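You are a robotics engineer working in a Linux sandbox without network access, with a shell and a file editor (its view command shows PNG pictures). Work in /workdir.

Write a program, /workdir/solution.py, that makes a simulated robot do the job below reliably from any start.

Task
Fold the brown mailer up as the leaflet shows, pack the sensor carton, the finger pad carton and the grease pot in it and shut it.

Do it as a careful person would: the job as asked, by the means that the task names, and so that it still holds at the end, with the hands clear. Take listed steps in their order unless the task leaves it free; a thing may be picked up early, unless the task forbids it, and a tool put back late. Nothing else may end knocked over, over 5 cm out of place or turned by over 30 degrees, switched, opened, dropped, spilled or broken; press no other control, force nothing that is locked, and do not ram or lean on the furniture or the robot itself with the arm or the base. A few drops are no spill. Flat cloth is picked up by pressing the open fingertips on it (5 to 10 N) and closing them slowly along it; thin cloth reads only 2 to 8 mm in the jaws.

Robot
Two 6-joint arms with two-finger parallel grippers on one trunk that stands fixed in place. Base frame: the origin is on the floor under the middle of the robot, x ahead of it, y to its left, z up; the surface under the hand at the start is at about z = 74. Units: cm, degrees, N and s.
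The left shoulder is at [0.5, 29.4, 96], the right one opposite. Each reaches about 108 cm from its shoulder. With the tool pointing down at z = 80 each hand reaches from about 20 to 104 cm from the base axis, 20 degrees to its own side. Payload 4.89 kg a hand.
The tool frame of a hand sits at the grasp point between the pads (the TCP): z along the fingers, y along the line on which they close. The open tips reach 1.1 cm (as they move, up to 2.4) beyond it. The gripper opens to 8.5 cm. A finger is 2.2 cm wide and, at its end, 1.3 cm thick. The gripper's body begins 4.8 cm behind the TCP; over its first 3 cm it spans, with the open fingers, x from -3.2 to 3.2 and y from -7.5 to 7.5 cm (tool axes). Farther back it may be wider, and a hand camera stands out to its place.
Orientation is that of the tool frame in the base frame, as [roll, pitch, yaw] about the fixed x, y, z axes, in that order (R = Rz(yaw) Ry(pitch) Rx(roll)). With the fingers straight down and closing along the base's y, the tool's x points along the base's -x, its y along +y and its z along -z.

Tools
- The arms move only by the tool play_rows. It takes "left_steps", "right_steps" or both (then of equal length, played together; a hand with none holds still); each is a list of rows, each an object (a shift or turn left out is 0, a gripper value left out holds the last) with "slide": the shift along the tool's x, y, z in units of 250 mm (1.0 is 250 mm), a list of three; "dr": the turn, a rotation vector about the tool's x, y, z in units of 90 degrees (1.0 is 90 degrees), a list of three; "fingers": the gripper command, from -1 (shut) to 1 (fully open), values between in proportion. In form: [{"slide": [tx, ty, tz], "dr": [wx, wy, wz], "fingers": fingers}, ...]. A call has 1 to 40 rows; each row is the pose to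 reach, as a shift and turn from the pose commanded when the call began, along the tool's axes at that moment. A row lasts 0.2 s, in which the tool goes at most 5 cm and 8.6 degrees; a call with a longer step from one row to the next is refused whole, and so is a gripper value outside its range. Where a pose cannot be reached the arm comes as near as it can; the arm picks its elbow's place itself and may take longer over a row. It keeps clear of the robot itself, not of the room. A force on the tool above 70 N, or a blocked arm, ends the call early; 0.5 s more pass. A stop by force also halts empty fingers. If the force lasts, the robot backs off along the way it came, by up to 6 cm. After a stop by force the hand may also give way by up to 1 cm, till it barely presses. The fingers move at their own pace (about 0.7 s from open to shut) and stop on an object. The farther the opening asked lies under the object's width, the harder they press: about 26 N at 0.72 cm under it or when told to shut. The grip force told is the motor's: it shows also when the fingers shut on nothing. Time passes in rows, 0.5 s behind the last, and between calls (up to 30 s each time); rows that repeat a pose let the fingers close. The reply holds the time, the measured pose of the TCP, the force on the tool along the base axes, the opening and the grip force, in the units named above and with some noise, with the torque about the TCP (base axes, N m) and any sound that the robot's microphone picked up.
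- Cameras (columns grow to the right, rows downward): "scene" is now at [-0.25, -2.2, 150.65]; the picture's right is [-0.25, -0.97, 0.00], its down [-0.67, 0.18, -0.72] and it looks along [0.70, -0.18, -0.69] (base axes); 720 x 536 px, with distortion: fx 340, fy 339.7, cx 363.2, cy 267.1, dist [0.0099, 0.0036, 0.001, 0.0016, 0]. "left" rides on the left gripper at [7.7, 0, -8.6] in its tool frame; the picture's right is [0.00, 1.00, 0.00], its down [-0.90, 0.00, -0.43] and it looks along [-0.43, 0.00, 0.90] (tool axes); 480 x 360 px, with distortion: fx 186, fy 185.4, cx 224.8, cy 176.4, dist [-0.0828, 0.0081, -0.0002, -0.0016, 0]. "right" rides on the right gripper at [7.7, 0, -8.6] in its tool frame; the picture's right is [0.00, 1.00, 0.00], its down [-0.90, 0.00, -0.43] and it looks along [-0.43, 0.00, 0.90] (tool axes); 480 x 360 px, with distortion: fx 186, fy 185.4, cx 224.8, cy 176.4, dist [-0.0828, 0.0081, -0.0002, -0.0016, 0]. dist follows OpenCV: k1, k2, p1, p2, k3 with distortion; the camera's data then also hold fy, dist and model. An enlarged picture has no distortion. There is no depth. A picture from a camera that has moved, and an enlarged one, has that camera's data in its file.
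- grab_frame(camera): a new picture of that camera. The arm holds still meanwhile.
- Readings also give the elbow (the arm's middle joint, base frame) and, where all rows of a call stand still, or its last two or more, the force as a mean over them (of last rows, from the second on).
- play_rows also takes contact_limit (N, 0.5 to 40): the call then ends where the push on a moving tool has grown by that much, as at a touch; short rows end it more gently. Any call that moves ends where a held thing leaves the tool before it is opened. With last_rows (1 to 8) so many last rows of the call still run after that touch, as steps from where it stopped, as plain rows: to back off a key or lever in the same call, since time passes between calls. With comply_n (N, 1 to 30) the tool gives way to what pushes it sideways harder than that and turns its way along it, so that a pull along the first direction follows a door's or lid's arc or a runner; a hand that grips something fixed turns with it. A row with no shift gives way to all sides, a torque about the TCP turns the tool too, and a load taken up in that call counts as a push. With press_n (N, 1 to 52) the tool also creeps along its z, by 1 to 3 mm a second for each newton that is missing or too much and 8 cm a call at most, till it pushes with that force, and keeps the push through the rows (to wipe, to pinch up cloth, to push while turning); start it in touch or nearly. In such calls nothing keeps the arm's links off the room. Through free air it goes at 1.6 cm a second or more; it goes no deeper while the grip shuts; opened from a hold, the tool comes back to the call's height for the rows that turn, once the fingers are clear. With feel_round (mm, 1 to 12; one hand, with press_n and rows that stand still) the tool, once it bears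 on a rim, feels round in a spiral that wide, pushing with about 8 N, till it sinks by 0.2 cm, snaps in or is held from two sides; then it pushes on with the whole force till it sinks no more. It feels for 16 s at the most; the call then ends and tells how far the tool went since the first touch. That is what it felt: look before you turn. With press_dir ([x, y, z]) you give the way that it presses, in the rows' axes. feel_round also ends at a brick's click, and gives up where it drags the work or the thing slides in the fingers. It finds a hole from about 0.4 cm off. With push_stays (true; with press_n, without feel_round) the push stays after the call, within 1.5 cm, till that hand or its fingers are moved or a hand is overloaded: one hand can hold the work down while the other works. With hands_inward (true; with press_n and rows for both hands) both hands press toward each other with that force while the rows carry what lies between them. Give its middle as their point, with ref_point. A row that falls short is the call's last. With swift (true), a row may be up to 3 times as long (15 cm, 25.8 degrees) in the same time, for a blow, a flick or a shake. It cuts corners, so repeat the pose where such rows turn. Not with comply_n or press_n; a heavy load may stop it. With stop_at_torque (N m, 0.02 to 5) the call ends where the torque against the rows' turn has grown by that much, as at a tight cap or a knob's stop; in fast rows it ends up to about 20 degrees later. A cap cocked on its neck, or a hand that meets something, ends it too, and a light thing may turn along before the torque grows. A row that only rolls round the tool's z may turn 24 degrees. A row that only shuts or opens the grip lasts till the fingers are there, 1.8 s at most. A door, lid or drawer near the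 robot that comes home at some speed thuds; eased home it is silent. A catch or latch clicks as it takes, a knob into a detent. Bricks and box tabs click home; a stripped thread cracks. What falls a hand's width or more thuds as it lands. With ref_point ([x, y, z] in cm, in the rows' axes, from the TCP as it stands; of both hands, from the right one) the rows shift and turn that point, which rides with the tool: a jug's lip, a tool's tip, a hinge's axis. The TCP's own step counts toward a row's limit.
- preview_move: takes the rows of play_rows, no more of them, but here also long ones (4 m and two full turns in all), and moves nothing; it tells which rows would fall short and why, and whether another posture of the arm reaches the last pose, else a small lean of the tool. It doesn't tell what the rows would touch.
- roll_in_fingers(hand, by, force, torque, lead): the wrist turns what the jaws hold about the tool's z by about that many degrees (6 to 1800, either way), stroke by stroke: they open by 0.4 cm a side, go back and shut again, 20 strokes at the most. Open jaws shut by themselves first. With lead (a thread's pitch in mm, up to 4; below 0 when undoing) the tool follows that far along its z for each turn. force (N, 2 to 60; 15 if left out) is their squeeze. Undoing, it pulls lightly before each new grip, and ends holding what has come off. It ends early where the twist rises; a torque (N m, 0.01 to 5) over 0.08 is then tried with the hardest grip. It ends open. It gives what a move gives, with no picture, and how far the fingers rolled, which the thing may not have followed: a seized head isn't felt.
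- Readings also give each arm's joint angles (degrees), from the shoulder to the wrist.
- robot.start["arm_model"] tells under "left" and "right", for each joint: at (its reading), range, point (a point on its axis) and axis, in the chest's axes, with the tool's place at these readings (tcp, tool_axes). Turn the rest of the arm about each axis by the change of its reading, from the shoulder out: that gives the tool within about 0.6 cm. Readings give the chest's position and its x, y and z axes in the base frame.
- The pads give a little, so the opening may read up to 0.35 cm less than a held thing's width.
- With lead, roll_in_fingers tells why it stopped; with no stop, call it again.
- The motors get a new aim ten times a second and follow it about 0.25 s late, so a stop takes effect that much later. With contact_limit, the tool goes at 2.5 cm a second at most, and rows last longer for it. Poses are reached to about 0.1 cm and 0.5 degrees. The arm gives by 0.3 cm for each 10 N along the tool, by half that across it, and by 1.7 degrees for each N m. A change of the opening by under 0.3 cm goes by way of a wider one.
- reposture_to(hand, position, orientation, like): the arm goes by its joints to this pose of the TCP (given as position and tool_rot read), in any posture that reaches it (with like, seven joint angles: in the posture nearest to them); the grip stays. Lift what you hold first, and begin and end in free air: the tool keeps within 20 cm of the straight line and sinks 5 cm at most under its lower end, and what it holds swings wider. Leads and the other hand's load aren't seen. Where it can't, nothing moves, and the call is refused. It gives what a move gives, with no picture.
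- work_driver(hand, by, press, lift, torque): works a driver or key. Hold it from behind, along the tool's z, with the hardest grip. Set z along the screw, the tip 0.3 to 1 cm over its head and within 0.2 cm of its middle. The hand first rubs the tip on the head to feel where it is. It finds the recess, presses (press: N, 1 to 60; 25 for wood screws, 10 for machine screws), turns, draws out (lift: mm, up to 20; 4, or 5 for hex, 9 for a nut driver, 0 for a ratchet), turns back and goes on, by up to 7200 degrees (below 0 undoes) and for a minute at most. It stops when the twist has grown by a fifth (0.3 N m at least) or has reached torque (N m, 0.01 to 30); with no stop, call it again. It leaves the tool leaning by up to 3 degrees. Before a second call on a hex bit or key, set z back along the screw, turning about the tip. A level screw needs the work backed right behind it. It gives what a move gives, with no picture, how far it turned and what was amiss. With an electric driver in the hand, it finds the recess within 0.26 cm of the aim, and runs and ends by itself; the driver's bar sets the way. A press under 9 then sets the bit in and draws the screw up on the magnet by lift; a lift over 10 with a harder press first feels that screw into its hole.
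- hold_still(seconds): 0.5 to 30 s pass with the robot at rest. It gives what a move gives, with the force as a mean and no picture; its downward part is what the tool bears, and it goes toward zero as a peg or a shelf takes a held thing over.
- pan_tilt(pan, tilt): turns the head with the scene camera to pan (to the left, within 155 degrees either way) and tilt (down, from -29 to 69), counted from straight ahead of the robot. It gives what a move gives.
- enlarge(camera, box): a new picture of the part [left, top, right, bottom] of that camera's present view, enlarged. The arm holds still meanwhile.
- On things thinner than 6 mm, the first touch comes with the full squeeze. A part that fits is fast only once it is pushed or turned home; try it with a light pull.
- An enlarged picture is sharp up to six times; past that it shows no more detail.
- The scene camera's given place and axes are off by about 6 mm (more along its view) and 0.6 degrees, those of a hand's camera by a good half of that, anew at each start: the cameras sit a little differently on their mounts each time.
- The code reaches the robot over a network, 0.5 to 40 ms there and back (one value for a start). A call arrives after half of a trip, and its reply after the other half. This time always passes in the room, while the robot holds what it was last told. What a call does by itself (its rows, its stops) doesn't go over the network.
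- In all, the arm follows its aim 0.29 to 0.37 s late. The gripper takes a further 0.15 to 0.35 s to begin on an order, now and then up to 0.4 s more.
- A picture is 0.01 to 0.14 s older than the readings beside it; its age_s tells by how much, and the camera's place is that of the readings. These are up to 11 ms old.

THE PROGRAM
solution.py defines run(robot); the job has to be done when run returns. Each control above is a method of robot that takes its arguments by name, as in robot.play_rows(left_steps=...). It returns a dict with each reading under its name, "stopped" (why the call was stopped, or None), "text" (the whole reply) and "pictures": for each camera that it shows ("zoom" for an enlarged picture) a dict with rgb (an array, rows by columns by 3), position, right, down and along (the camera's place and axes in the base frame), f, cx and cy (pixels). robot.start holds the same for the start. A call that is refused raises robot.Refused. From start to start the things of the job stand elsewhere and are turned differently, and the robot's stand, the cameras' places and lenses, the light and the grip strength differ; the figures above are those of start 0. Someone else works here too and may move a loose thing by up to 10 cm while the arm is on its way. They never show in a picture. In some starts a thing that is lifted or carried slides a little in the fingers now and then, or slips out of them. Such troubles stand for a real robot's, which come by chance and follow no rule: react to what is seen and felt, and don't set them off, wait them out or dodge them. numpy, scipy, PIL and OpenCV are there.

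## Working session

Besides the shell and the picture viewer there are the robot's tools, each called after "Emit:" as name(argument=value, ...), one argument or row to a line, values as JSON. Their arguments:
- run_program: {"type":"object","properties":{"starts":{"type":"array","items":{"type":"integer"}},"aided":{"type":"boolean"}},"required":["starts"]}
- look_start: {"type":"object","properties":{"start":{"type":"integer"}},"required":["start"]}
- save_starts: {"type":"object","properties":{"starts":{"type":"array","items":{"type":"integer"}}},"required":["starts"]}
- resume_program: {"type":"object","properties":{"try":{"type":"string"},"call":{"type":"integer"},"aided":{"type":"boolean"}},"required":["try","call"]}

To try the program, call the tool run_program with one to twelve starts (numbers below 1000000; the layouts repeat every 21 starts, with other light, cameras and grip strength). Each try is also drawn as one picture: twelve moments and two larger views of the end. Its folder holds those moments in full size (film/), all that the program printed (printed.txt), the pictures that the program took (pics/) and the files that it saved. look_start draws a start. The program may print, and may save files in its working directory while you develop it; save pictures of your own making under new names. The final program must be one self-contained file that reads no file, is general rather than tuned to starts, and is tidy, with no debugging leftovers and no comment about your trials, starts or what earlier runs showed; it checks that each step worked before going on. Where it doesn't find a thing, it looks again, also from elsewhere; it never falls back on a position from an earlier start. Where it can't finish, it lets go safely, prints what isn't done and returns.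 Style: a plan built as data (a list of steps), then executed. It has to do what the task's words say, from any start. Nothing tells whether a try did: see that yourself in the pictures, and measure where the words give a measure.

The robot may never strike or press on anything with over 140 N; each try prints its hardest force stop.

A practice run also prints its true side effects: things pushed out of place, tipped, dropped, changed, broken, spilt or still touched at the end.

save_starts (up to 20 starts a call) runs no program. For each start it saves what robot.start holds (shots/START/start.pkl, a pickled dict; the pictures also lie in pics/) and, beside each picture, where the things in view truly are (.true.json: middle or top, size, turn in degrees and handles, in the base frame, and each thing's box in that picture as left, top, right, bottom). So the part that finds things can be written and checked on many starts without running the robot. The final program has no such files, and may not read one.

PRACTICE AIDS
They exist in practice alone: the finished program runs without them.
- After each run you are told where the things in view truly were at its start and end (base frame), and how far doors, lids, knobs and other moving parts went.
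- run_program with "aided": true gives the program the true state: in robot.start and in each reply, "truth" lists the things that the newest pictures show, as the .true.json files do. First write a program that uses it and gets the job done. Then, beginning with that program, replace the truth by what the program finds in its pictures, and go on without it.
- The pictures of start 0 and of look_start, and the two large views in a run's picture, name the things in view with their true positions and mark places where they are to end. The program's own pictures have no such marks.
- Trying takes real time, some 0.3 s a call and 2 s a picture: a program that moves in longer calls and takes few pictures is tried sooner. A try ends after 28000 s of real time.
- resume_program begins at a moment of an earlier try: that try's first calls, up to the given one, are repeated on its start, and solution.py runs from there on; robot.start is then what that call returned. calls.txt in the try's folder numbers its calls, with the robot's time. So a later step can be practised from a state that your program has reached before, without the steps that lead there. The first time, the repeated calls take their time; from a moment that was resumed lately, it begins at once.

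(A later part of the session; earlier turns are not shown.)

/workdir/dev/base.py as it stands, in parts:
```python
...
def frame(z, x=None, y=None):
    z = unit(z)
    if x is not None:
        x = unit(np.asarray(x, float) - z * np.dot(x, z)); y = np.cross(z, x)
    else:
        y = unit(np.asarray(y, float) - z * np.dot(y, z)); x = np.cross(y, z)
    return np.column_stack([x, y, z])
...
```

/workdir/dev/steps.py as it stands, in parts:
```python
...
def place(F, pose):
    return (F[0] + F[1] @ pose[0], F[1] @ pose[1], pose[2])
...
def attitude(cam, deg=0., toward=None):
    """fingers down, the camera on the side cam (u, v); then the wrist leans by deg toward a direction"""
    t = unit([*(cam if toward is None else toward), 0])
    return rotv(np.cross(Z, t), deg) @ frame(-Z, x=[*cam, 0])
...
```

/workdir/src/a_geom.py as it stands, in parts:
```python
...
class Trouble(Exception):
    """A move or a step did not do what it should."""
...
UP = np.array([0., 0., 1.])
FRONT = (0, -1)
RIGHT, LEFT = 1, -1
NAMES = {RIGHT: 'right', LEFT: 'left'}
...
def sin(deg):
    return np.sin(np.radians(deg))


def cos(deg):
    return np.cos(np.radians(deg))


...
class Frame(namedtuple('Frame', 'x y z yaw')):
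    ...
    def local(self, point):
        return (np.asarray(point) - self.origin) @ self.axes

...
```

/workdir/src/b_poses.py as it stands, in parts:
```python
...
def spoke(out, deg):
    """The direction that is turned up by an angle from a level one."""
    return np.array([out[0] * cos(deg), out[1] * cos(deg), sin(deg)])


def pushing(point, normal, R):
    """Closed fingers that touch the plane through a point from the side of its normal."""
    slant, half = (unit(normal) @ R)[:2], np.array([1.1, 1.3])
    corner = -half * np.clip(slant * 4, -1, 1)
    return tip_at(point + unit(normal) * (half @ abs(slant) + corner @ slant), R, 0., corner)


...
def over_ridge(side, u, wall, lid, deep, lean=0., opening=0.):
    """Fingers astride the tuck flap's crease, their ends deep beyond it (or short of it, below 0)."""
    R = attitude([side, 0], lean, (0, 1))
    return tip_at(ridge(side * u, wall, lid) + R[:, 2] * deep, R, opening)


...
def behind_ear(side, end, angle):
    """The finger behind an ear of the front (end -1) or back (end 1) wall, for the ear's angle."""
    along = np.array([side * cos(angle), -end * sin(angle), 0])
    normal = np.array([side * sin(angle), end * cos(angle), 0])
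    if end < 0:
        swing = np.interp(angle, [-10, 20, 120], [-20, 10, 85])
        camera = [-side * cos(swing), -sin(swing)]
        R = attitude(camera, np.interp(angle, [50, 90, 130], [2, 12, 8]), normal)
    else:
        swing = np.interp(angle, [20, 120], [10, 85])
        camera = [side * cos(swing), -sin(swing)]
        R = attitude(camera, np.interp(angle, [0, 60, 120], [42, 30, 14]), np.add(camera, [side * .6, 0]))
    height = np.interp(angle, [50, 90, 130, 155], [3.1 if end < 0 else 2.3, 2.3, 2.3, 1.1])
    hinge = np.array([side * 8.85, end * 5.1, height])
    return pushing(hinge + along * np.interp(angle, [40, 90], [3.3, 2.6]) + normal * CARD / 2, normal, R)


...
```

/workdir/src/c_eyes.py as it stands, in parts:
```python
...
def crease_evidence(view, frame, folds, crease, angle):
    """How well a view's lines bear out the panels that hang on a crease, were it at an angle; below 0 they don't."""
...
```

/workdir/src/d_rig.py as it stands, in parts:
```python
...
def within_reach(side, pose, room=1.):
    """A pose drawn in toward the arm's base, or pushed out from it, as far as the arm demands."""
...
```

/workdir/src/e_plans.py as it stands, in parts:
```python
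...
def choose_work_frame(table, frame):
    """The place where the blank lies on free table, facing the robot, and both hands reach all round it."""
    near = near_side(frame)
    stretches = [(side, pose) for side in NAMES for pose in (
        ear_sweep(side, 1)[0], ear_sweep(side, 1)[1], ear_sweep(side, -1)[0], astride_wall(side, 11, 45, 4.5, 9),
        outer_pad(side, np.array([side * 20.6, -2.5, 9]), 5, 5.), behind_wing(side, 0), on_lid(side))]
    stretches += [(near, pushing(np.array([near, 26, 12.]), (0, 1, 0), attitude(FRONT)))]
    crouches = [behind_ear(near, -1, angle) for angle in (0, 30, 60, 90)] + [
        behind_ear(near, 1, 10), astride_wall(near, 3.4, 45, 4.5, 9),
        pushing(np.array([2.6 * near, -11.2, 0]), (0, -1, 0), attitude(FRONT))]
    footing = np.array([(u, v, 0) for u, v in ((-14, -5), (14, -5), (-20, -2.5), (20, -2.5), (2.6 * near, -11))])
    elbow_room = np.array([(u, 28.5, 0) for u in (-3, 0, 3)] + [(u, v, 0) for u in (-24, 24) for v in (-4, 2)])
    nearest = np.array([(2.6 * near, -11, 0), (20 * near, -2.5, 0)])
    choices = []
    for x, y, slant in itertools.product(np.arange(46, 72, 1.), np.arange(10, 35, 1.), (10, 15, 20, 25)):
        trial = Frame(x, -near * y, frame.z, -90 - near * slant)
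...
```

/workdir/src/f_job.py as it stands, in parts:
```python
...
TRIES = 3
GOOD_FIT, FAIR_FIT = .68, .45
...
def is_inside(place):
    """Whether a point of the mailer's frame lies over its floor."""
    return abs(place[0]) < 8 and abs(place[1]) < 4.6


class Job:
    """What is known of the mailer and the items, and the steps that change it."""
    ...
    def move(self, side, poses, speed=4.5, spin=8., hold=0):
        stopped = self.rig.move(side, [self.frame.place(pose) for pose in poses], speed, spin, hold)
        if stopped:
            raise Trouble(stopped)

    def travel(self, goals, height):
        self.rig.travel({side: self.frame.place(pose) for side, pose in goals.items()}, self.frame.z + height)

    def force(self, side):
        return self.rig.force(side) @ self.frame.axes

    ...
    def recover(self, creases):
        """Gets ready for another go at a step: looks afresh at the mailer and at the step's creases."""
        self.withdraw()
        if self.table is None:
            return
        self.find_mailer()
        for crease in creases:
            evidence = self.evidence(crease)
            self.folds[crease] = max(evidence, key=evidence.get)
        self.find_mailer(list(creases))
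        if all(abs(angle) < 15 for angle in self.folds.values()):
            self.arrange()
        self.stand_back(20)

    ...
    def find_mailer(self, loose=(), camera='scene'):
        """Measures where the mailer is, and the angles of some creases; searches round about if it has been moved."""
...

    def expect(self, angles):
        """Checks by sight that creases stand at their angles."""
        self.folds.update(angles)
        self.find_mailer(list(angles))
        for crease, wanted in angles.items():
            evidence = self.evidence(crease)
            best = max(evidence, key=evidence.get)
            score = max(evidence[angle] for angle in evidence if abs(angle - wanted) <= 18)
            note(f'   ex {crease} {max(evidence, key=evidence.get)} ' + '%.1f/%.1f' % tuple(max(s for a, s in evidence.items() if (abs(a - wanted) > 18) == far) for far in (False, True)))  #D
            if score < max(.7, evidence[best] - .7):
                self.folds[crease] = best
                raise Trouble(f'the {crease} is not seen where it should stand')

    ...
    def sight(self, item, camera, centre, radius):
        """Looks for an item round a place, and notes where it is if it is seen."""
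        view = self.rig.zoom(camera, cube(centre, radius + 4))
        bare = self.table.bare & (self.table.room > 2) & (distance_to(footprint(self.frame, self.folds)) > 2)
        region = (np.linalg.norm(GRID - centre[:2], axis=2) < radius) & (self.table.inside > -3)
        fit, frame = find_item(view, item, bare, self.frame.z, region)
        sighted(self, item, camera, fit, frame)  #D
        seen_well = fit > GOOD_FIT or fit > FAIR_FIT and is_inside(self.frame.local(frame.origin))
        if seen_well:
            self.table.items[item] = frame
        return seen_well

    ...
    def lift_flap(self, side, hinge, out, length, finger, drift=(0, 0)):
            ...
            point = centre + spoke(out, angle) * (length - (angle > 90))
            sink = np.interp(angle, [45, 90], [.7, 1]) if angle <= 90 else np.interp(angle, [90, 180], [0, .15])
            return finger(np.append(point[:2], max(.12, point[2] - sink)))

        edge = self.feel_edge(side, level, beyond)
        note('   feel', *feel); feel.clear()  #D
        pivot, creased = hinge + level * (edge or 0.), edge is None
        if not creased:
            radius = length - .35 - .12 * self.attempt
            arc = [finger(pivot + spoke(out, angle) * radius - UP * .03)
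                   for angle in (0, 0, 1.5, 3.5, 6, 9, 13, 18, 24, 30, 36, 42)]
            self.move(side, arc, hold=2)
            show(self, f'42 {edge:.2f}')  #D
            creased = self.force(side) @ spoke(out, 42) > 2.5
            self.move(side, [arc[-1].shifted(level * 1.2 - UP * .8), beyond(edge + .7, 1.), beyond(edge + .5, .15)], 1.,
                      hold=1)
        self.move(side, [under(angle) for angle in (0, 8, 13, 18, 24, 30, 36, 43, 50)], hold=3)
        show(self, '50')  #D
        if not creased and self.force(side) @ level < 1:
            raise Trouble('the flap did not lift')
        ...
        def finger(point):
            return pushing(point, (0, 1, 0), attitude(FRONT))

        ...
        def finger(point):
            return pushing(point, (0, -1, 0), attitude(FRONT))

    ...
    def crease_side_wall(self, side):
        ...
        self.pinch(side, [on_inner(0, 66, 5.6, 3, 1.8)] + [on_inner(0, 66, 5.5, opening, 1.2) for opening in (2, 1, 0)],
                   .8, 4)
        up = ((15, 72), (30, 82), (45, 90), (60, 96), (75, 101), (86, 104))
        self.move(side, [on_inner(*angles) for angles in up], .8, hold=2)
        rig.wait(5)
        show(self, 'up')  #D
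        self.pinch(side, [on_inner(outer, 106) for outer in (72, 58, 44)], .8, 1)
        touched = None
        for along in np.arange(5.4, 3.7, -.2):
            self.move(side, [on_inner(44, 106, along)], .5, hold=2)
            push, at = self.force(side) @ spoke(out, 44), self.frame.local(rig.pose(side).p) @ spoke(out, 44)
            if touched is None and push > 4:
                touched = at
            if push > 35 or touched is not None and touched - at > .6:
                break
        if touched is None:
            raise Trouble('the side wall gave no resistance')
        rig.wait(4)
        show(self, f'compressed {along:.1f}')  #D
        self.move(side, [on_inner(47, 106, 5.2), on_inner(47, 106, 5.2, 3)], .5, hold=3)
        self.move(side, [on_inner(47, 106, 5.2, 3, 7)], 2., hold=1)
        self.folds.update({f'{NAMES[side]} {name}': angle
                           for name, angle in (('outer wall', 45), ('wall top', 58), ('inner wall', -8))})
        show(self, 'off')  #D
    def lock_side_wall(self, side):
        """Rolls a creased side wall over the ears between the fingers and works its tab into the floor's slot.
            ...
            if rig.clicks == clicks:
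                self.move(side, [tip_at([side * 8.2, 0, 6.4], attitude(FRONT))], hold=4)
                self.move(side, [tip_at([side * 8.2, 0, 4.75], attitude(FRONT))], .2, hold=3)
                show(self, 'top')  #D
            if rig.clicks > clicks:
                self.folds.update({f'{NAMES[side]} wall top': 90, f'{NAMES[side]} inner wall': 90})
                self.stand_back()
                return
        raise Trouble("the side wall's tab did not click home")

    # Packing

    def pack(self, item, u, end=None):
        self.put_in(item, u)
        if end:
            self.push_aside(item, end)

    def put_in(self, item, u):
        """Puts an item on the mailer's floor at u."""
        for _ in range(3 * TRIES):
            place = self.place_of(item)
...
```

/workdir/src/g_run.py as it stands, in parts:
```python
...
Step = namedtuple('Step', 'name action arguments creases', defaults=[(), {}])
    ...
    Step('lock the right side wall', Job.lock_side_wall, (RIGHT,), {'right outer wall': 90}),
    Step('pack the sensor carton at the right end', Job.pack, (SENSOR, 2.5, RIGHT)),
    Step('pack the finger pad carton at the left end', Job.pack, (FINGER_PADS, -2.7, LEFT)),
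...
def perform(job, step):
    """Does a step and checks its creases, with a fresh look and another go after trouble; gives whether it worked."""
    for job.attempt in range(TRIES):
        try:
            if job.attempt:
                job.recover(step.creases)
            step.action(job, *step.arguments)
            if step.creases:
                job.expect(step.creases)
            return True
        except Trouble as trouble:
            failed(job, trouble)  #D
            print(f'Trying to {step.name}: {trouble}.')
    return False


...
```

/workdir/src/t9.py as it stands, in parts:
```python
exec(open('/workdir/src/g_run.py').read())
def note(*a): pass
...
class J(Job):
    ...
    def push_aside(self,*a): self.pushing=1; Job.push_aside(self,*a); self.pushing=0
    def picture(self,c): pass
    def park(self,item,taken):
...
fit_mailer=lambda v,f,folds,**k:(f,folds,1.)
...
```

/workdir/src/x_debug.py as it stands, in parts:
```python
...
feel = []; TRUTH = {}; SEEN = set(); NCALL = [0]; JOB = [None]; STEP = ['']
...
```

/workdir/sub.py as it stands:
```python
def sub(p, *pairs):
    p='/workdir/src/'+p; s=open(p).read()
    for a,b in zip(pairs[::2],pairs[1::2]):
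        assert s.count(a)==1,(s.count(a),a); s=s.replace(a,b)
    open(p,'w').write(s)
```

```bash
cd /workdir; ./sec 046_start138 5 6 130; echo; for r in 046_start129 046_start130 046_start131 046_start132 046_start133 046_start135 046_start136 046_start137 046_start139 046_start140 046_start143; do ./sec $r 5 6 70 | cut -c1-260; done
```

```text
77 held 0.90 0.07 rF[-3 1 41] BW=91 L=-35 RBE=-42| feel 0.05/0 0.01/0 0.02/0 -0.00/2|83 42 -0.15 e[-0.04 0.20 -1.1]|85 50|TROUBLE the flap did not lift ['raise_front_wall:1546', 'lift_flap:1485']|85 failed|89 found 0.87 rF[0 -1 -1] BW=88 TF=21 e[0.06 -0.03 -0.0]|90 found 0.89 -1 e[0.06 -0.08 -0.0]|97 held 0.70 0.25 rF[-2 -2 41]| feel 0.04/-0 0.11/0 0.01/3|102 42 -0.09 rF[-0 4 40] lF[-4 -11 6] FW=36 e[0.05 0.14 -1.2]|104 50 lF[-1 1 -0] FW=15|106 over|111 found 0.58 86 rF[-0 -0 -0] e[0.02 -0.07 0.1]| ex front wall 10 -1.5/2.8|TROUBLE the front wall is not seen where it should stand ['expect:1227']|111 failed|115 found 0.71 e[0.04 -0.19 0.1]|116 found 0.69 12 e[0.04 -0.08 0.0]|123 held 0.66 0.16 rF[-1 1 43]| feel 0.10/-0 0.09/0 -0.01/3|128 42 -0.03 lF[-0 -3 -1] FW=48 e[0.00 0.12 -0.9]|130 50 lF[-1 -4 2]|132 over lF[2 -1 5] FW=157 LFE=-58 RFE=-58|136 found 0.81 94 rF[-1 0 -0] lF[-0 0 -1] LFE=-31 RFE=-31 e[0.04 0.04 0.0]| ex front wall 95 5.0/3.8|

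108 held 0.95 0.21 lF[2 -0 41] BW=90 L=-35| feel 0.06/0 -0.00/1 -0.00/1 -0.00/2|114 42 -0.19 rF[0 -6 2] FW=43|116 50 rF[-2 -4 1] FW=47|118 over rF[-0 -2 4] FW=158 LFE=-63 RBE=-40 RFE=-63 e[-0.04 0.30 1.4]|122 found 0.97 91 rF[-0 0 -0] lF[1 0 0] LFE=-34 RFE=-34
98 held 0.81 0.14 lF[3 1 42] BW=91 LBE=-41 L=-35| feel 0.07/-1 0.02/0 -0.00/3|103 42 0.10 rF[3 -8 4] FW=38 e[0.16 0.09 1.4]|105 50 rF[-0 -6 3] FW=45|107 over rF[-1 -1 4] FW=157 LFE=-58 RFE=-58|111 found 0.95 94 rF[-0 0 0] lF[0 -0 0] LFE=-30 RFE=-30 e[0.12 -0.0

96 held 0.98 0.15 lF[1 1 40] BW=91 LBE=-41 L=-36| feel 0.04/0 -0.00/1 -0.03/2|101 42 -0.10 rF[4 -11 5] FW=39|103 50 rF[-0 -6 2] FW=47|105 over FW=158 LFE=-63 RFE=-63|109 found 0.96 90 rF[0 -1 0] lF[0 -0 -0] LFE=-34 RFE=-34 e[0.03 0.16 -| ex front wall 95 5.3/4
98 held 0.88 0.02 lF[1 1 41] BW=91 L=-35| feel 0.02/0 0.06/0 -0.00/2 -0.00/3|104 42 -0.25 rF[1 -7 2] FW=42|106 50 rF[-1 -5 2] FW=48|108 over rF[-1 -2 3] FW=158 LFE=-61 RBE=-41 RFE=-61 e[0.07 0.36 1.0]|112 found 0.98 92 rF[0 -0 1] lF[1 -1 1] LFE=-33 RFE=-33 e[0
108 held 0.88 0.06 lF[1 1 42] BW=90 L=-35| feel 0.03/0 0.03/0 0.06/-0|113 42 -0.14 rF[0 -8 4] FW=39|115 50 rF[-0 -6 2] FW=45|117 over rF[-1 -3 4] FW=158 LFE=-62 RBE=-41 RFE=-62 e[0.10 0.24 1.1]|121 found 0.98 91 rF[-0 -0 -0] lF[0 -0 1] LFE=-33 RFE=-33 e[0.08 0
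96 held 0.85 0.16 lF[2 1 43] BW=91 LBE=-42 L=-36| feel 0.10/0 0.05/0 0.01/2|101 42 -0.03 rF[3 -9 4] FW=41|103 50 rF[0 -5 2] FW=48|105 over rF[-0 -0 4] FW=158 LFE=-61 RFE=-61|109 found 0.93 91 rF[-1 -0 -0] lF[-1 -0 -1] LFE=-32 RFE=-32 e[0.08 0.0| ex front wall 
89 held 0.97 0.14 rF[-1 1 41] BW=91 L=-36 RBE=-43| feel 0.05/0 0.02/-0 0.07/-0|94 42 -0.14 lF[-2 -9 4] FW=39|96 50 lF[-1 -5 2] FW=47|98 over lF[1 -2 4] FW=157 LFE=-56 RFE=-56 e[-0.04 0.18 -0.5]|102 found 1.00 95 rF[-0 -0 0] lF[-0 1 0] LFE=-30 RFE=-30 e[-0.04 0
112 held 0.96 0.10 lF[-1 1 43] BW=91 LBE=-41 L=-35| feel 0.06/-1 -0.01/-0 -0.00/2|117 42 -0.12 rF[3 -9 5] FW=39|119 50 rF[-0 -5 2] FW=46|121 over rF[-0 -2 4] FW=159 LFE=-64 RFE=-64|125 found 0.96 88 rF[-0 0 -0] lF[-0 -0 1] LFE=-35 RFE=-35 e[0.12 0.24 | ex fron
85 held 1.00 0.19 rF[1 1 42] BW=92 L=-35 RBE=-43| feel -0.00/-0 0.04/-0 0.04/-0|90 42 -0.10 lF[-1 -9 4] FW=38|92 50 lF[-2 -10 6] FW=44|94 over lF[3 -2 4] FW=156 LFE=-55 RFE=-55|98 found 0.97 96 rF[1 0 0] lF[0 0 -0] LFE=-29 RFE=-29 e[0.03 0.09 0.2]| ex front wa
87 held 0.92 0.22 rF[1 1 42] BW=91 L=-37 RBE=-43| feel 0.10/1 -0.00/0 0.05/0|92 42 -0.14 lF[-4 -10 5] FW=39 e[-0.00 0.29 -0.7]|94 50 lF[1 -3 -0] FW=49|96 over rF[-1 2 41] lF[1 -2 4] FW=158 LFE=-60 RFE=-60|100 found 1.00 92 rF[0 1 0] lF[-0 -0 0] LFE=-32 RFE=-32
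```

```bash
cd /workdir; cp -r src src_046; python3 - <<'EOF'
from sub import sub
sub('b_poses.py',
'''    normal = np.array([side * sin(angle), end * cos(angle), 0])
    if end < 0:
''','''    normal = np.array([side * sin(angle), end * cos(angle), 0])
    propped = (side, end) == (LEFT, -1)
    if end < 0:
''',
"R = attitude(camera, np.interp(angle, [50, 90, 130], [2, 12, 8]), normal)",
"R = attitude(camera, np.interp(angle, [55, 90, 130], [2 if propped else 18, 13, 8]), normal)",
"[3.1 if end < 0 else 2.3, 2.3, 2.3, 1.1]", "[3.1 if propped else 2.3, 2.3, 2.3, 1.1]",
'''    """The finger behind an ear of the front (end -1) or back (end 1) wall, for the ear's angle."""
''','''    """The finger behind an ear of the front (end -1) or back (end 1) wall, for the ear's angle.

    It pushes low, so as not to tip the wall, but for the last ear, whose wall is propped by then.
    """
''')
sub('e_plans.py',
'''    stretches += [(near, pushing(np.array([near, 26, 12.]), (0, 1, 0), attitude(FRONT)))]
''','''    stretches += [(near, pushing(np.array([near, 26, 12.]), (0, 1, 0), attitude(FRONT))),
                  (near, over_ridge(near, 3, 94, 50, -6.5, 26, 7))]
''')
sub('f_job.py',
'''        self.rig.travel({side: self.frame.place(pose) for side, pose in goals.items()}, self.frame.z + height)
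''','''        goals = {side: within_reach(side, self.frame.place(pose), .5) for side, pose in goals.items()}
        self.rig.travel(goals, self.frame.z + height)
''',
'''        for crease in creases:
            evidence = self.evidence(crease)
            self.folds[crease] = max(evidence, key=evidence.get)
        self.find_mailer(list(creases))
''','''        for crease in creases:
            self.remeasure(crease)
        self.find_mailer(list(creases))
''',
'''    def expect(self, angles):
''','''    def remeasure(self, crease):
        """Takes the angle of a crease that the last view's lines speak for, unless its silhouette is against it."""
        evidence = self.evidence(crease)

        def merit(angle):
            support = fit_mailer([self.view], self.frame, {**self.folds, crease: angle}, reaches=(.4,))[2]
            return evidence[angle] + 15 * support

        believed = min(evidence, key=lambda angle: abs(angle - self.folds.get(crease, 0.)))
        self.folds[crease] = max(believed, *sorted(evidence, key=evidence.get)[-6:], key=merit)

    def expect(self, angles):
''',
'''            if score < max(.7, evidence[best] - .7):
                self.folds[crease] = best
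''','''            if score < max(.7, evidence[best] - (.1 if 'ear' in crease else .7)):
''',
'''        seen_well = fit > GOOD_FIT or fit > FAIR_FIT and is_inside(self.frame.local(frame.origin))
''','''        seen_well = fit > GOOD_FIT or fit > FAIR_FIT and (math.dist(frame[:2], centre[:2]) < 2
                                                          or is_inside(self.frame.local(frame.origin)))
''',
'''            radius = length - .35 - .12 * self.attempt
            arc = [finger(pivot + spoke(out, angle) * radius - UP * .03)
                   for angle in (0, 0, 1.5, 3.5, 6, 9, 13, 18, 24, 30, 36, 42)]
''','''            radius = length - .35 - .1 * self.attempt
            self.move(side, [finger(pivot + level * radius - UP * .03)], hold=2)
            note(f'   bite {self.force(side) @ level:.1f}')  #D
            radius -= max(0., 7 - self.force(side) @ level) / 30
            arc = [finger(pivot + spoke(out, angle) * radius - UP * .03)
                   for angle in (0, 0, 1.5, 3.5, 6, 9, 13, 18, 24, 30, 36, 42)]
''',
'''        for along in np.arange(5.4, 3.7, -.2):
''','''        for along in np.arange(5.4, 2.7, -.2):
''',
'''            if push > 35 or touched is not None and touched - at > .6:
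                break
''','''            feel.append(f'{(touched or at) - at:.2f}/{push:.0f}')  #D
            if push > 40 or touched is not None and touched - at > .7:
                break
        note('   push', *feel); feel.clear()  #D
''',
'''        raise Trouble("the side wall's tab did not click home")
''','''        raise Trouble("the side wall's tab did not click home")

    def check_side_walls(self):
        """Locks a side wall once more if it is seen to have sprung open."""
        for side, end in NAMES.items():
            sprung = {**self.folds, f'{end} outer wall': 51, f'{end} wall top': 48, f'{end} inner wall': 64}
            note(f"   sprung {crease_evidence(self.view, self.frame, sprung, f'{end} outer wall', 51):.1f}")  #D
            if crease_evidence(self.view, self.frame, sprung, f'{end} outer wall', 51) > 2.5:
                self.folds = sprung
                self.lock_side_wall(side)
                self.expect({f'{end} outer wall': 90})
''')
sub('g_run.py',
'''    Step('pack the sensor carton''','''    Step('see that both side walls hold', Job.check_side_walls),
    Step('pack the sensor carton''',
"for job.attempt in range(TRIES):","for job.attempt in range(TRIES + 1):")
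EOF
./build; (./ot t9.py 0 1 2 3 4 5 6 7 8 9 10 > /tmp/a.txt 2>&1 &) ; sed -i 's/    def picture(self,c): pass/    def picture(self,c): pass\n    def check_side_walls(self): pass/' src/t9.py; sleep 1; pkill -f 't_[0-9]*.py'; (./ot t9.py 0 1 2 3 4 5 6 7 8 9 10 > /tmp/a.txt 2>&1 &) ; ./ot t9.py 11 12 13 14 15 16 17 18 19 20 > /tmp/b.txt 2>&1; sleep 20; cat /tmp/a.txt /tmp/b.txt
```

```text
1983 lines
0 park1:g50 park2:s10 park2:f14 calls 283 16s
1 park1:g12 park2:s13 park2:f50 calls 278 17s
2 park1:g30 calls 263 15s
3 park1:g42 park2:f9 calls 274 25s
4 park1:g11 park2:f18 calls 272 17s
5 park1:g15 park2:f8 calls 272 14s
6 park1:g10 park2:s6 park2:f15 calls 280 16s
7 park1:g21 park2:f17 calls 273 25s
8 park1:s43 park1:g9 park2:f7 calls 281 18s
9 park1:g11 park2:f11 calls 272 17s
10 park1:g10 park2:s11 calls 272 13s
11 park1:g23 calls 263 23s
12 park1:g10 calls 263 16s
13 park1:g27 park2:f10 calls 273 30s
14 park1:g12 calls 262 14s
15 park1:g31 park2:s10 park2:f22 calls 281 28s
16 park1:f2 park1:g19 park2:s22 calls 282 19s
17 park1:g48 calls 263 17s
18 park1:f18 park1:g17 calls 273 26s
19 park1:g23 park2:f13 calls 273 15s
20 park1:g17 park2:s4 park2:f7 calls 280 13s
```

Emit:
run_program(
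  starts=[147,148,149,151,155,159,162,163,164,165,166,167],
  aided=true,
)

```text
start 147: the program ran to its end; ended at 979 s after 400 calls; force stops 0; side effects: none; picture: runs/047_start147/film.png
truly, at the start (base frame, cm): brown mailer middle [76.9, -23.4, 74.1], turned 18.0 degrees; sensor carton middle [96.7, 7.2, 75.1], turned 80.0 degrees; brown mailer inside top [76.8, -23.1, 74.2], turned 18.0 degrees; finger pad carton middle [100.7, -6.7, 75.0], turned -49.0 degrees; grease pot middle [56.5, -39.6, 75.2], turned 38.0 degrees; brown mailer left inner wall middle [60.4, -28.8, 74.1], turned to -0.0 degrees (shut 90.0, open 0.0); brown mailer left wall top middle [63.1, -27.9, 74.1], turned to -0.0 degrees (shut 90.0, open 0.0); brown mailer left outer wall middle [65.8, -27.0, 74.1], turned to -0.0 degrees (shut 90.0, open 0.0); brown mailer left front ear middle [68.7, -34.0, 74.1], turned to -0.0 degrees (shut 90.0, open 0.0); brown mailer tuck flap middle [69.9, -2.0, 74.1], turned to -0.0 degrees (shut 90.0, open 0.0); brown mailer left back ear middle [64.1, -19.7, 74.1], turned to 0.0 degrees (shut 90.0, open 0.0); brown mailer left lid wing middle [62.5, -11.9, 74.1], turned to 0.0 degrees (shut 90.0, open 0.0); brown mailer front wall middle [79.2, -30.7, 74.1], turned to 0.0 degrees (shut 90.0, open 0.0); brown mailer lid middle [72.2, -8.9, 74.1], turned to -0.0 degrees (shut 90.0, open 0.0); brown mailer back wall middle [74.5, -16.1, 74.1], turned to -0.0 degrees (shut 90.0, open 0.0); brown mailer right lid wing middle [81.8, -5.6, 74.1], turned to 0.0 degrees (shut 90.0, open 0.0)
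truly, at the end (base frame, cm): brown mailer middle [61.2, -26.7, 74.1], turned -103.0 degrees; brown mailer inside top [61.6, -26.8, 74.2], turned -103.0 degrees; grease pot middle [61.9, -26.1, 75.4], turned 37.0 degrees; brown mailer right wall top middle [59.2, -35.4, 79.3], turned to 88.9 degrees (shut 90.0, open 0.0); brown mailer right lid wing middle [59.2, -34.8, 77.3], turned to 88.8 degrees (shut 90.0, open 0.0); brown mailer right outer wall middle [59.2, -35.6, 76.7], turned to 89.5 degrees (shut 90.0, open 0.0); brown mailer right inner wall middle [59.3, -35.1, 76.8], turned to 90.3 degrees (shut 90.0, open 0.0); brown mailer lid middle [61.2, -26.7, 79.2], turned to 89.7 degrees (shut 90.0, open 0.0); brown mailer tuck flap middle [56.4, -25.6, 76.8], turned to 89.8 degrees (shut 90.0, open 0.0); brown mailer front wall middle [56.2, -25.6, 76.7], turned to 89.0 degrees (shut 90.0, open 0.0); shallow arm cover middle [73.5, 59.4, 76.3], turned -135.0 degrees; brown mailer back wall middle [66.1, -27.8, 76.7], turned to 91.5 degrees (shut 90.0, open 0.0); brown mailer left wall top middle [63.2, -18.1, 79.3], turned to 93.1 degrees (shut 90.0, open 0.0); brown mailer left lid wing middle [62.9, -18.6, 77.3], turned to 88.8 degrees (shut 90.0, open 0.0); brown mailer left front ear middle [60.3, -17.4, 76.6], turned to 89.4 degrees (shut 90.0, open 0.0); brown mailer left inner wall middle [63.1, -18.3, 76.7], turned to 86.1 degrees (shut 90.0, open 0.0)
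truly, parts that move: brown mailer left inner wall turns from 90 (shut) to 0 (open) degrees: -0 at the start, -56.2 to 92.4 on the way, 86.1 at the end; brown mailer left wall top turns from 90 (shut) to 0 (open) degrees: -0 at the start, -0 to 118.9 on the way, 93.1 at the end; brown mailer left outer wall turns from 90 (shut) to 0 (open) degrees: -0 at the start, -0.3 to 90.1 on the way, 89.5 at the end; brown mailer left front ear turns from 90 (shut) to 0 (open) degrees: -0 at the start, -61.6 to 160.5 on the way, 89.4 at the end; brown mailer tuck flap turns from 90 (shut) to 0 (open) degrees: -0 at the start, -2.4 to 139.4 on the way, 89.8 at the end; brown mailer left back ear turns from 90 (shut) to 0 (open) degrees: 0 at the start, -72.8 to 148.7 on the way, 89.5 at the end; brown mailer left lid wing turns from 90 (shut) to 0 (open) degrees: 0 at the start, 0 to 143 on the way, 88.8 at the end; brown mailer front wall turns from 90 (shut) to 0 (open) degrees: 0 at the start, 0 to 158.1 on the way, 89 at the end
The mailer is folded, packed and shut.

start 148: the program ran to its end; ended at 1317 s after 520 calls; force stops 0; side effects: none; picture: runs/047_start148/film.png
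truly, at the start (base frame, cm): brown mailer middle [79.1, -15.7, 74.1], turned -148.0 degrees; sensor carton middle [98.4, -2.7, 75.1], turned -44.0 degrees; brown mailer inside top [79.3, -16.1, 74.2], turned -148.0 degrees; finger pad carton middle [104.3, -12.3, 75.0], turned -82.0 degrees; grease pot middle [59.4, -43.9, 75.2], turned -5.0 degrees; brown mailer right inner wall middle [64.4, -24.9, 74.1], turned to -0.0 degrees (shut 90.0, open 0.0); brown mailer right wall top middle [66.7, -23.4, 74.1], turned to -0.0 degrees (shut 90.0, open 0.0); brown mailer right back ear middle [73.7, -28.0, 74.1], turned to 0.0 degrees (shut 90.0, open 0.0); brown mailer right lid wing middle [78.6, -34.2, 74.1], turned to 0.0 degrees (shut 90.0, open 0.0); brown mailer right outer wall middle [69.1, -21.9, 74.1], turned to -0.0 degrees (shut 90.0, open 0.0); brown mailer front wall middle [75.0, -9.2, 74.1], turned to 0.0 degrees (shut 90.0, open 0.0); brown mailer right front ear middle [65.7, -15.2, 74.1], turned to -0.0 degrees (shut 90.0, open 0.0); brown mailer left front ear middle [84.5, -3.5, 74.1], turned to -0.0 degrees (shut 90.0, open 0.0)
truly, at the end (base frame, cm): brown mailer middle [65.8, -24.9, 74.1], turned -109.0 degrees; sensor carton middle [64.8, -30.1, 75.3], turned -109.0 degrees; brown mailer inside top [66.2, -25.0, 74.2], turned -109.0 degrees; finger pad carton middle [68.0, -20.3, 75.2], turned -109.0 degrees; grease pot middle [66.2, -25.2, 75.4], turned -8.0 degrees; brown mailer right lid wing middle [67.8, -34.5, 84.8], turned to 84.7 degrees (shut 90.0, open 0.0); brown mailer right wall top middle [62.9, -33.3, 79.3], turned to 90.0 degrees (shut 90.0, open 0.0); brown mailer right front ear middle [60.0, -32.2, 76.7], turned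 to 89.4 degrees (shut 90.0, open 0.0); brown mailer right outer wall middle [62.8, -33.5, 76.7], turned to 89.5 degrees (shut 90.0, open 0.0); brown mailer right inner wall middle [63.0, -33.0, 76.8], turned to 89.2 degrees (shut 90.0, open 0.0); brown mailer tuck flap middle [72.3, -27.2, 90.4], turned to 62.3 degrees (shut 90.0, open 0.0); shallow arm cover middle [73.5, 52.3, 76.3], turned -135.0 degrees; brown mailer lid middle [72.2, -27.1, 84.0], turned to -19.5 degrees (shut 90.0, open 0.0); brown mailer front wall middle [60.8, -23.1, 76.7], turned to 85.1 degrees (shut 90.0, open 0.0); brown mailer back wall middle [70.6, -26.6, 76.7], turned to 90.1 degrees (shut 90.0, open 0.0)
truly, parts that move: brown mailer right inner wall turns from 90 (shut) to 0 (open) degrees: -0 at the start, -47.7 to 101.6 on the way, 89.2 at the end; brown mailer right wall top turns from 90 (shut) to 0 (open) degrees: -0 at the start, -0 to 116.8 on the way, 90 at the end; brown mailer right back ear turns from 90 (shut) to 0 (open) degrees: 0 at the start, -74.6 to 149.2 on the way, 89.4 at the end; brown mailer right lid wing turns from 90 (shut) to 0 (open) degrees: 0 at the start, 0 to 143.7 on the way, 84.7 at the end; brown mailer right outer wall turns from 90 (shut) to 0 (open) degrees: -0 at the start, -0.3 to 89.6 on the way, 89.5 at the end; brown mailer front wall turns from 90 (shut) to 0 (open) degrees: 0 at the start, 0 to 158.2 on the way, 85.1 at the end; brown mailer right front ear turns from 90 (shut) to 0 (open) degrees: -0 at the start, -61.8 to 154 on the way, 89.4 at the end; brown mailer left front ear turns from 90 (shut) to 0 (open) degrees: -0 at the start, -61.8 to 160.7 on the way, 89.4 at the end
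Trying to fold the lid's wings and tuck flap: the left lid wing is not seen where it should stand.
Trying to fold the lid's wings and tuck flap: the left lid wing is not seen where it should stand.
Trying to fold the lid's wings and tuck flap: the left lid wing is not seen where it should stand.
Trying to fold the lid's wings and tuck flap: the left lid wing is not seen where it should stand.
Not done: fold the lid's wings and tuck flap; shut the lid

start 149: the program ran to its end; ended at 953 s after 387 calls; force stops 0; side effects: none; picture: runs/047_start149/film.png
truly, at the start (base frame, cm): brown mailer middle [55.7, 56.0, 74.1], turned -136.0 degrees; sensor carton middle [47.3, 74.8, 75.1], turned 6.0 degrees; brown mailer inside top [55.9, 55.7, 74.2], turned -136.0 degrees; finger pad carton middle [59.7, 80.1, 75.0], turned 99.0 degrees; grease pot middle [47.0, 13.1, 75.2], turned -55.0 degrees; brown mailer right inner wall middle [43.1, 44.1, 74.1], turned to -0.0 degrees (shut 90.0, open 0.0); brown mailer right front ear middle [42.5, 53.9, 74.1], turned to -0.0 degrees (shut 90.0, open 0.0); brown mailer right wall top middle [45.1, 46.0, 74.1], turned to -0.0 degrees (shut 90.0, open 0.0); brown mailer right outer wall middle [47.2, 48.0, 74.1], turned to -0.0 degrees (shut 90.0, open 0.0); brown mailer right back ear middle [52.8, 43.0, 74.1], turned to 0.0 degrees (shut 90.0, open 0.0); brown mailer front wall middle [50.4, 61.6, 74.1], turned to 0.0 degrees (shut 90.0, open 0.0); brown mailer back wall middle [61.0, 50.4, 74.1], turned to -0.0 degrees (shut 90.0, open 0.0); brown mailer right lid wing middle [58.9, 37.8, 74.1], turned to 0.0 degrees (shut 90.0, open 0.0); brown mailer lid middle [66.2, 45.0, 74.1], turned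 to -0.0 degrees (shut 90.0, open 0.0); brown mailer left front ear middle [58.5, 69.1, 74.1], turned to -0.0 degrees (shut 90.0, open 0.0); brown mailer left outer wall middle [64.1, 64.1, 74.1], turned to -0.0 degrees (shut 90.0, open 0.0)
truly, at the end (base frame, cm): brown mailer middle [54.0, 22.6, 74.1], turned -76.0 degrees; finger pad carton middle [53.2, 27.4, 75.2], turned 103.0 degrees; brown mailer left wall top middle [51.9, 31.3, 79.3], turned to 92.4 degrees (shut 90.0, open 0.0); brown mailer left outer wall middle [51.8, 31.5, 76.7], turned to 89.5 degrees (shut 90.0, open 0.0); brown mailer left lid wing middle [51.9, 30.7, 77.3], turned to 88.8 degrees (shut 90.0, open 0.0); brown mailer left inner wall middle [51.9, 31.0, 76.8], turned to 86.8 degrees (shut 90.0, open 0.0); brown mailer left front ear middle [49.0, 30.5, 76.6], turned to 89.4 degrees (shut 90.0, open 0.0); brown mailer lid middle [54.0, 22.6, 79.2], turned to 89.7 degrees (shut 90.0, open 0.0); brown mailer tuck flap middle [49.2, 21.5, 76.8], turned to 89.9 degrees (shut 90.0, open 0.0); brown mailer back wall middle [58.9, 23.9, 76.7], turned to 91.5 degrees (shut 90.0, open 0.0); brown mailer front wall middle [49.0, 21.4, 76.7], turned to 89.0 degrees (shut 90.0, open 0.0); brown mailer right wall top middle [56.1, 14.0, 79.3], turned to 93.5 degrees (shut 90.0, open 0.0)
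truly, parts that move: brown mailer right inner wall turns from 90 (shut) to 0 (open) degrees: -0 at the start, -55.4 to 88.6 on the way, 85.7 at the end; brown mailer right front ear turns from 90 (shut) to 0 (open) degrees: -0 at the start, -61.5 to 157.1 on the way, 89.4 at the end; brown mailer right wall top turns from 90 (shut) to 0 (open) degrees: -0 at the start, -0 to 119.1 on the way, 93.5 at the end; brown mailer right outer wall turns from 90 (shut) to 0 (open) degrees: -0 at the start, -0.3 to 89.8 on the way, 89.5 at the end; brown mailer right back ear turns from 90 (shut) to 0 (open) degrees: 0 at the start, -74.2 to 154.4 on the way, 89.5 at the end; brown mailer front wall turns from 90 (shut) to 0 (open) degrees: 0 at the start, 0 to 158.1 on the way, 89 at the end; brown mailer back wall turns from 90 (shut) to 0 (open) degrees: -0 at the start, -0 to 161.9 on the way, 91.5 at the end; brown mailer right lid wing turns from 90 (shut) to 0 (open) degrees: 0 at the start, 0 to 139.9 on the way, 88.8 at the end
The mailer is folded, packed and shut.

start 151: the program ran to its end; ended at 864 s after 364 calls; force stops 2, the hardest at 81 N; side effects: none; picture: runs/047_start151/film.png
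truly, at the start (base frame, cm): brown mailer middle [80.6, -10.5, 74.1], turned 150.0 degrees; sensor carton middle [88.0, 6.4, 75.1], turned 83.0 degrees; brown mailer inside top [80.4, -10.8, 74.2], turned 150.0 degrees; finger pad carton middle [105.9, 10.9, 75.0], turned -135.0 degrees; grease pot middle [69.5, -39.4, 75.2], turned 157.0 degrees; brown mailer tuck flap middle [69.5, -30.1, 74.1], turned to -0.0 degrees (shut 90.0, open 0.0); brown mailer lid middle [73.1, -23.8, 74.1], turned to -0.0 degrees (shut 90.0, open 0.0); brown mailer right lid wing middle [64.1, -18.9, 74.1], turned to 0.0 degrees (shut 90.0, open 0.0); brown mailer left lid wing middle [81.8, -28.9, 74.1], turned to 0.0 degrees (shut 90.0, open 0.0); brown mailer back wall middle [76.8, -17.2, 74.1], turned to -0.0 degrees (shut 90.0, open 0.0); brown mailer right back ear middle [67.3, -11.6, 74.1], turned to 0.0 degrees (shut 90.0, open 0.0); brown mailer left back ear middle [86.5, -22.5, 74.1], turned to 0.0 degrees (shut 90.0, open 0.0); masking tape middle [85.1, -59.2, 75.2], turned -135.0 degrees; brown mailer right inner wall middle [65.6, -2.0, 74.1], turned to -0.0 degrees (shut 90.0, open 0.0); brown mailer right front ear middle [74.7, 1.5, 74.1], turned to -0.0 degrees (shut 90.0, open 0.0); brown mailer right wall top middle [68.0, -3.3, 74.1], turned to -0.0 degrees (shut 90.0, open 0.0)
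truly, at the end (base frame, cm): brown mailer middle [59.9, -18.1, 74.1], turned -109.0 degrees; sensor carton middle [88.0, 6.4, 75.1], turned 83.0 degrees; brown mailer inside top [60.2, -18.2, 74.2], turned -109.0 degrees; finger pad carton middle [90.3, 17.1, 75.0], turned -135.0 degrees; grease pot middle [71.3, -50.4, 75.2], turned 156.0 degrees; brown mailer right lid wing middle [65.2, -30.7, 82.9], turned to -0.1 degrees (shut 90.0, open 0.0); brown mailer right wall top middle [57.0, -26.5, 79.3], turned to 96.1 degrees (shut 90.0, open 0.0); brown mailer right outer wall middle [56.9, -26.7, 76.7], turned to 89.5 degrees (shut 90.0, open 0.0); brown mailer right front ear middle [54.0, -25.5, 76.7], turned to 89.4 degrees (shut 90.0, open 0.0); brown mailer right inner wall middle [57.1, -26.2, 76.7], turned to 83.0 degrees (shut 90.0, open 0.0); brown mailer right back ear middle [59.9, -27.5, 76.7], turned to 89.4 degrees (shut 90.0, open 0.0); brown mailer tuck flap middle [72.6, -22.5, 88.4], turned to 21.8 degrees (shut 90.0, open 0.0); brown mailer lid middle [68.4, -21.0, 82.8], turned to -40.7 degrees (shut 90.0, open 0.0); brown mailer front wall middle [54.8, -16.4, 76.7], turned to 85.0 degrees (shut 90.0, open 0.0); brown mailer back wall middle [64.9, -19.8, 76.7], turned to 85.5 degrees (shut 90.0, open 0.0)
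truly, parts that move: brown mailer tuck flap turns from 90 (shut) to 0 (open) degrees: -0 at the start, -2 to 137.8 on the way, 21.8 at the end; brown mailer lid turns from 90 (shut) to 0 (open) degrees: -0 at the start, -74.3 to 7.4 on the way, -40.7 at the end; brown mailer right lid wing turns from 90 (shut) to 0 (open) degrees: 0 at the start, -0.1 to 0.2 on the way, -0.1 at the end; brown mailer left lid wing turns from 90 (shut) to 0 (open) degrees: 0 at the start, -0.1 to 0.1 on the way, -0.1 at the end; brown mailer back wall turns from 90 (shut) to 0 (open) degrees: -0 at the start, -0 to 161.9 on the way, 85.5 at the end; brown mailer right back ear turns from 90 (shut) to 0 (open) degrees: 0 at the start, -41.7 to 156.9 on the way, 89.4 at the end; brown mailer left back ear turns from 90 (shut) to 0 (open) degrees: 0 at the start, -74.4 to 150.9 on the way, 89.4 at the end; brown mailer right inner wall turns from 90 (shut) to 0 (open) degrees: -0 at the start, -62.4 to 98.5 on the way, 83 at the end
Trying to lock the right side wall: stopped in row 3 (left hand): the force on the tool passed its limit at 70 N (the readings are from after the stop); the commanded pose is now the measured one.
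Trying to lock the right side wall: stopped in row 7 (left hand): the force on the tool passed its limit at 81 N (the readings are from after the stop); the commanded pose is now the measured one.
Trying to lock the right side wall: the side wall's tab did not click home.
Trying to lock the right side wall: the side wall's tab did not click home.
Not done: lock the right side wall; see that both side walls hold; pack the sensor carton at the right end; pack the finger pad carton at the left end; pack the grease pot between them; see that all is packed; fold the lid's wings and tuck flap; shut the lid

start 155: the program ran to its end; ended at 618 s after 261 calls; force stops 0; side effects: none; picture: runs/047_start155/film.png
truly, at the start (base frame, cm): brown mailer middle [72.0, -1.6, 74.1], turned -114.0 degrees; sensor carton middle [91.4, -0.9, 75.3], turned 163.0 degrees; brown mailer inside top [72.4, -1.7, 74.2], turned -114.0 degrees; finger pad carton middle [97.3, 21.5, 75.0], turned -97.0 degrees; grease pot middle [44.4, -16.5, 75.2], turned -29.0 degrees; brown mailer left front ear middle [69.7, 11.6, 74.1], turned to -0.0 degrees (shut 90.0, open 0.0); brown mailer left inner wall middle [79.2, 14.2, 74.1], turned to -0.0 degrees (shut 90.0, open 0.0); brown mailer left wall top middle [78.0, 11.7, 74.1], turned to -0.0 degrees (shut 90.0, open 0.0); brown mailer right inner wall middle [64.9, -17.3, 74.1], turned to -0.0 degrees (shut 90.0, open 0.0); brown mailer right wall top middle [66.0, -14.8, 74.1], turned to -0.0 degrees (shut 90.0, open 0.0); brown mailer left outer wall middle [76.9, 9.1, 74.1], turned to 0.0 degrees (shut 90.0, open 0.0); brown mailer right back ear middle [74.3, -14.7, 74.1], turned to 0.0 degrees (shut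 90.0, open 0.0); brown mailer right outer wall middle [67.2, -12.2, 74.1], turned to -0.0 degrees (shut 90.0, open 0.0); brown mailer right lid wing middle [81.9, -17.2, 74.1], turned to 0.0 degrees (shut 90.0, open 0.0); mailer leaflet middle [99.3, -31.0, 87.3], turned -139.0 degrees; brown mailer right front ear middle [60.6, -8.5, 74.1], turned to -0.0 degrees (shut 90.0, open 0.0)
truly, at the end (base frame, cm): brown mailer middle [60.1, -12.1, 74.1], turned -104.0 degrees; sensor carton middle [71.9, -39.3, 75.1], turned 162.0 degrees; brown mailer inside top [60.5, -12.2, 74.2], turned -104.0 degrees; finger pad carton middle [91.1, 23.4, 75.0], turned -96.0 degrees; grease pot middle [39.9, -24.8, 75.2], turned -33.0 degrees; brown mailer right inner wall middle [55.8, -28.9, 74.2], turned to 0.1 degrees (shut 90.0, open 0.0); brown mailer right lid wing middle [66.6, -24.3, 82.9], turned to 0.0 degrees (shut 90.0, open 0.0); brown mailer right wall top middle [56.4, -26.2, 74.1], turned to 0.9 degrees (shut 90.0, open 0.0); shallow arm cover middle [66.5, 66.5, 76.3], turned -135.0 degrees; brown mailer right outer wall middle [57.2, -23.4, 74.1], turned to 0.4 degrees (shut 90.0, open 0.0); brown mailer right front ear middle [54.8, -19.9, 76.7], turned to 88.6 degrees (shut 90.0, open 0.0); brown mailer right back ear middle [60.9, -21.7, 76.8], turned to 85.2 degrees (shut 90.0, open 0.0); masking tape middle [74.5, -62.7, 75.2], turned -135.0 degrees
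truly, parts that move: brown mailer left front ear turns from 90 (shut) to 0 (open) degrees: -0 at the start, -54.8 to 159.7 on the way, 92.6 at the end; brown mailer left inner wall turns from 90 (shut) to 0 (open) degrees: -0 at the start, -0.2 to -0 on the way, -0 at the end; brown mailer left wall top turns from 90 (shut) to 0 (open) degrees: -0 at the start, -0 to 2.7 on the way, -0 at the end; brown mailer right inner wall turns from 90 (shut) to 0 (open) degrees: -0 at the start, -0 to 0.2 on the way, 0.1 at the end; brown mailer right wall top turns from 90 (shut) to 0 (open) degrees: -0 at the start, -0 to 2.8 on the way, 0.9 at the end; brown mailer left outer wall turns from 90 (shut) to 0 (open) degrees: 0 at the start, -0.3 to 0.1 on the way, 0.1 at the end; brown mailer right back ear turns from 90 (shut) to 0 (open) degrees: 0 at the start, -41.3 to 147.7 on the way, 85.2 at the end; brown mailer right outer wall turns from 90 (shut) to 0 (open) degrees: -0 at the start, -0.3 to 0.5 on the way, 0.4 at the end
Trying to raise and crease the left side wall: the flap did not lift.
Trying to raise and crease the left side wall: the fingers missed the card.
Trying to raise and crease the left side wall: the flap did not lift.
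Trying to raise and crease the left side wall: the fingers missed the card.
Not done: raise and crease the left side wall; lock the left side wall; raise and crease the right side wall; lock the right side wall; see that both side walls hold; pack the sensor carton at the right end; pack the finger pad carton at the left end; pack the grease pot between them; see that all is packed; fold the lid's wings and tuck flap; shut the lid

start 159: the program ran to its end; ended at 926 s after 386 calls; force stops 1, the hardest at 70 N; side effects: none; picture: runs/047_start159/film.png
truly, at the start (base frame, cm): brown mailer middle [64.6, 37.9, 74.1], turned -114.0 degrees; sensor carton middle [54.9, 72.5, 75.1], turned 137.0 degrees; brown mailer inside top [64.9, 37.7, 74.2], turned -114.0 degrees; finger pad carton middle [81.6, 70.8, 75.0], turned -57.0 degrees; grease pot middle [69.2, 6.8, 75.2], turned -130.0 degrees; brown mailer right inner wall middle [57.4, 22.1, 74.1], turned to -0.0 degrees (shut 90.0, open 0.0); brown mailer right wall top middle [58.6, 24.7, 74.1], turned to -0.0 degrees (shut 90.0, open 0.0); brown mailer right outer wall middle [59.8, 27.2, 74.1], turned to -0.0 degrees (shut 90.0, open 0.0); brown mailer right front ear middle [53.2, 30.9, 74.1], turned to -0.0 degrees (shut 90.0, open 0.0); brown mailer front wall middle [57.6, 41.1, 74.1], turned to 0.0 degrees (shut 90.0, open 0.0); brown mailer right back ear middle [66.9, 24.7, 74.1], turned to 0.0 degrees (shut 90.0, open 0.0); brown mailer left front ear middle [62.3, 51.1, 74.1], turned to -0.0 degrees (shut 90.0, open 0.0); brown mailer right lid wing middle [74.5, 22.3, 74.1], turned to 0.0 degrees (shut 90.0, open 0.0); brown mailer left outer wall middle [69.4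, 48.6, 74.1], turned to -0.0 degrees (shut 90.0, open 0.0); brown mailer left wall top middle [70.6, 51.1, 74.1], turned to -0.0 degrees (shut 90.0, open 0.0); brown mailer left inner wall middle [71.7, 53.7, 74.1], turned to -0.0 degrees (shut 90.0, open 0.0)
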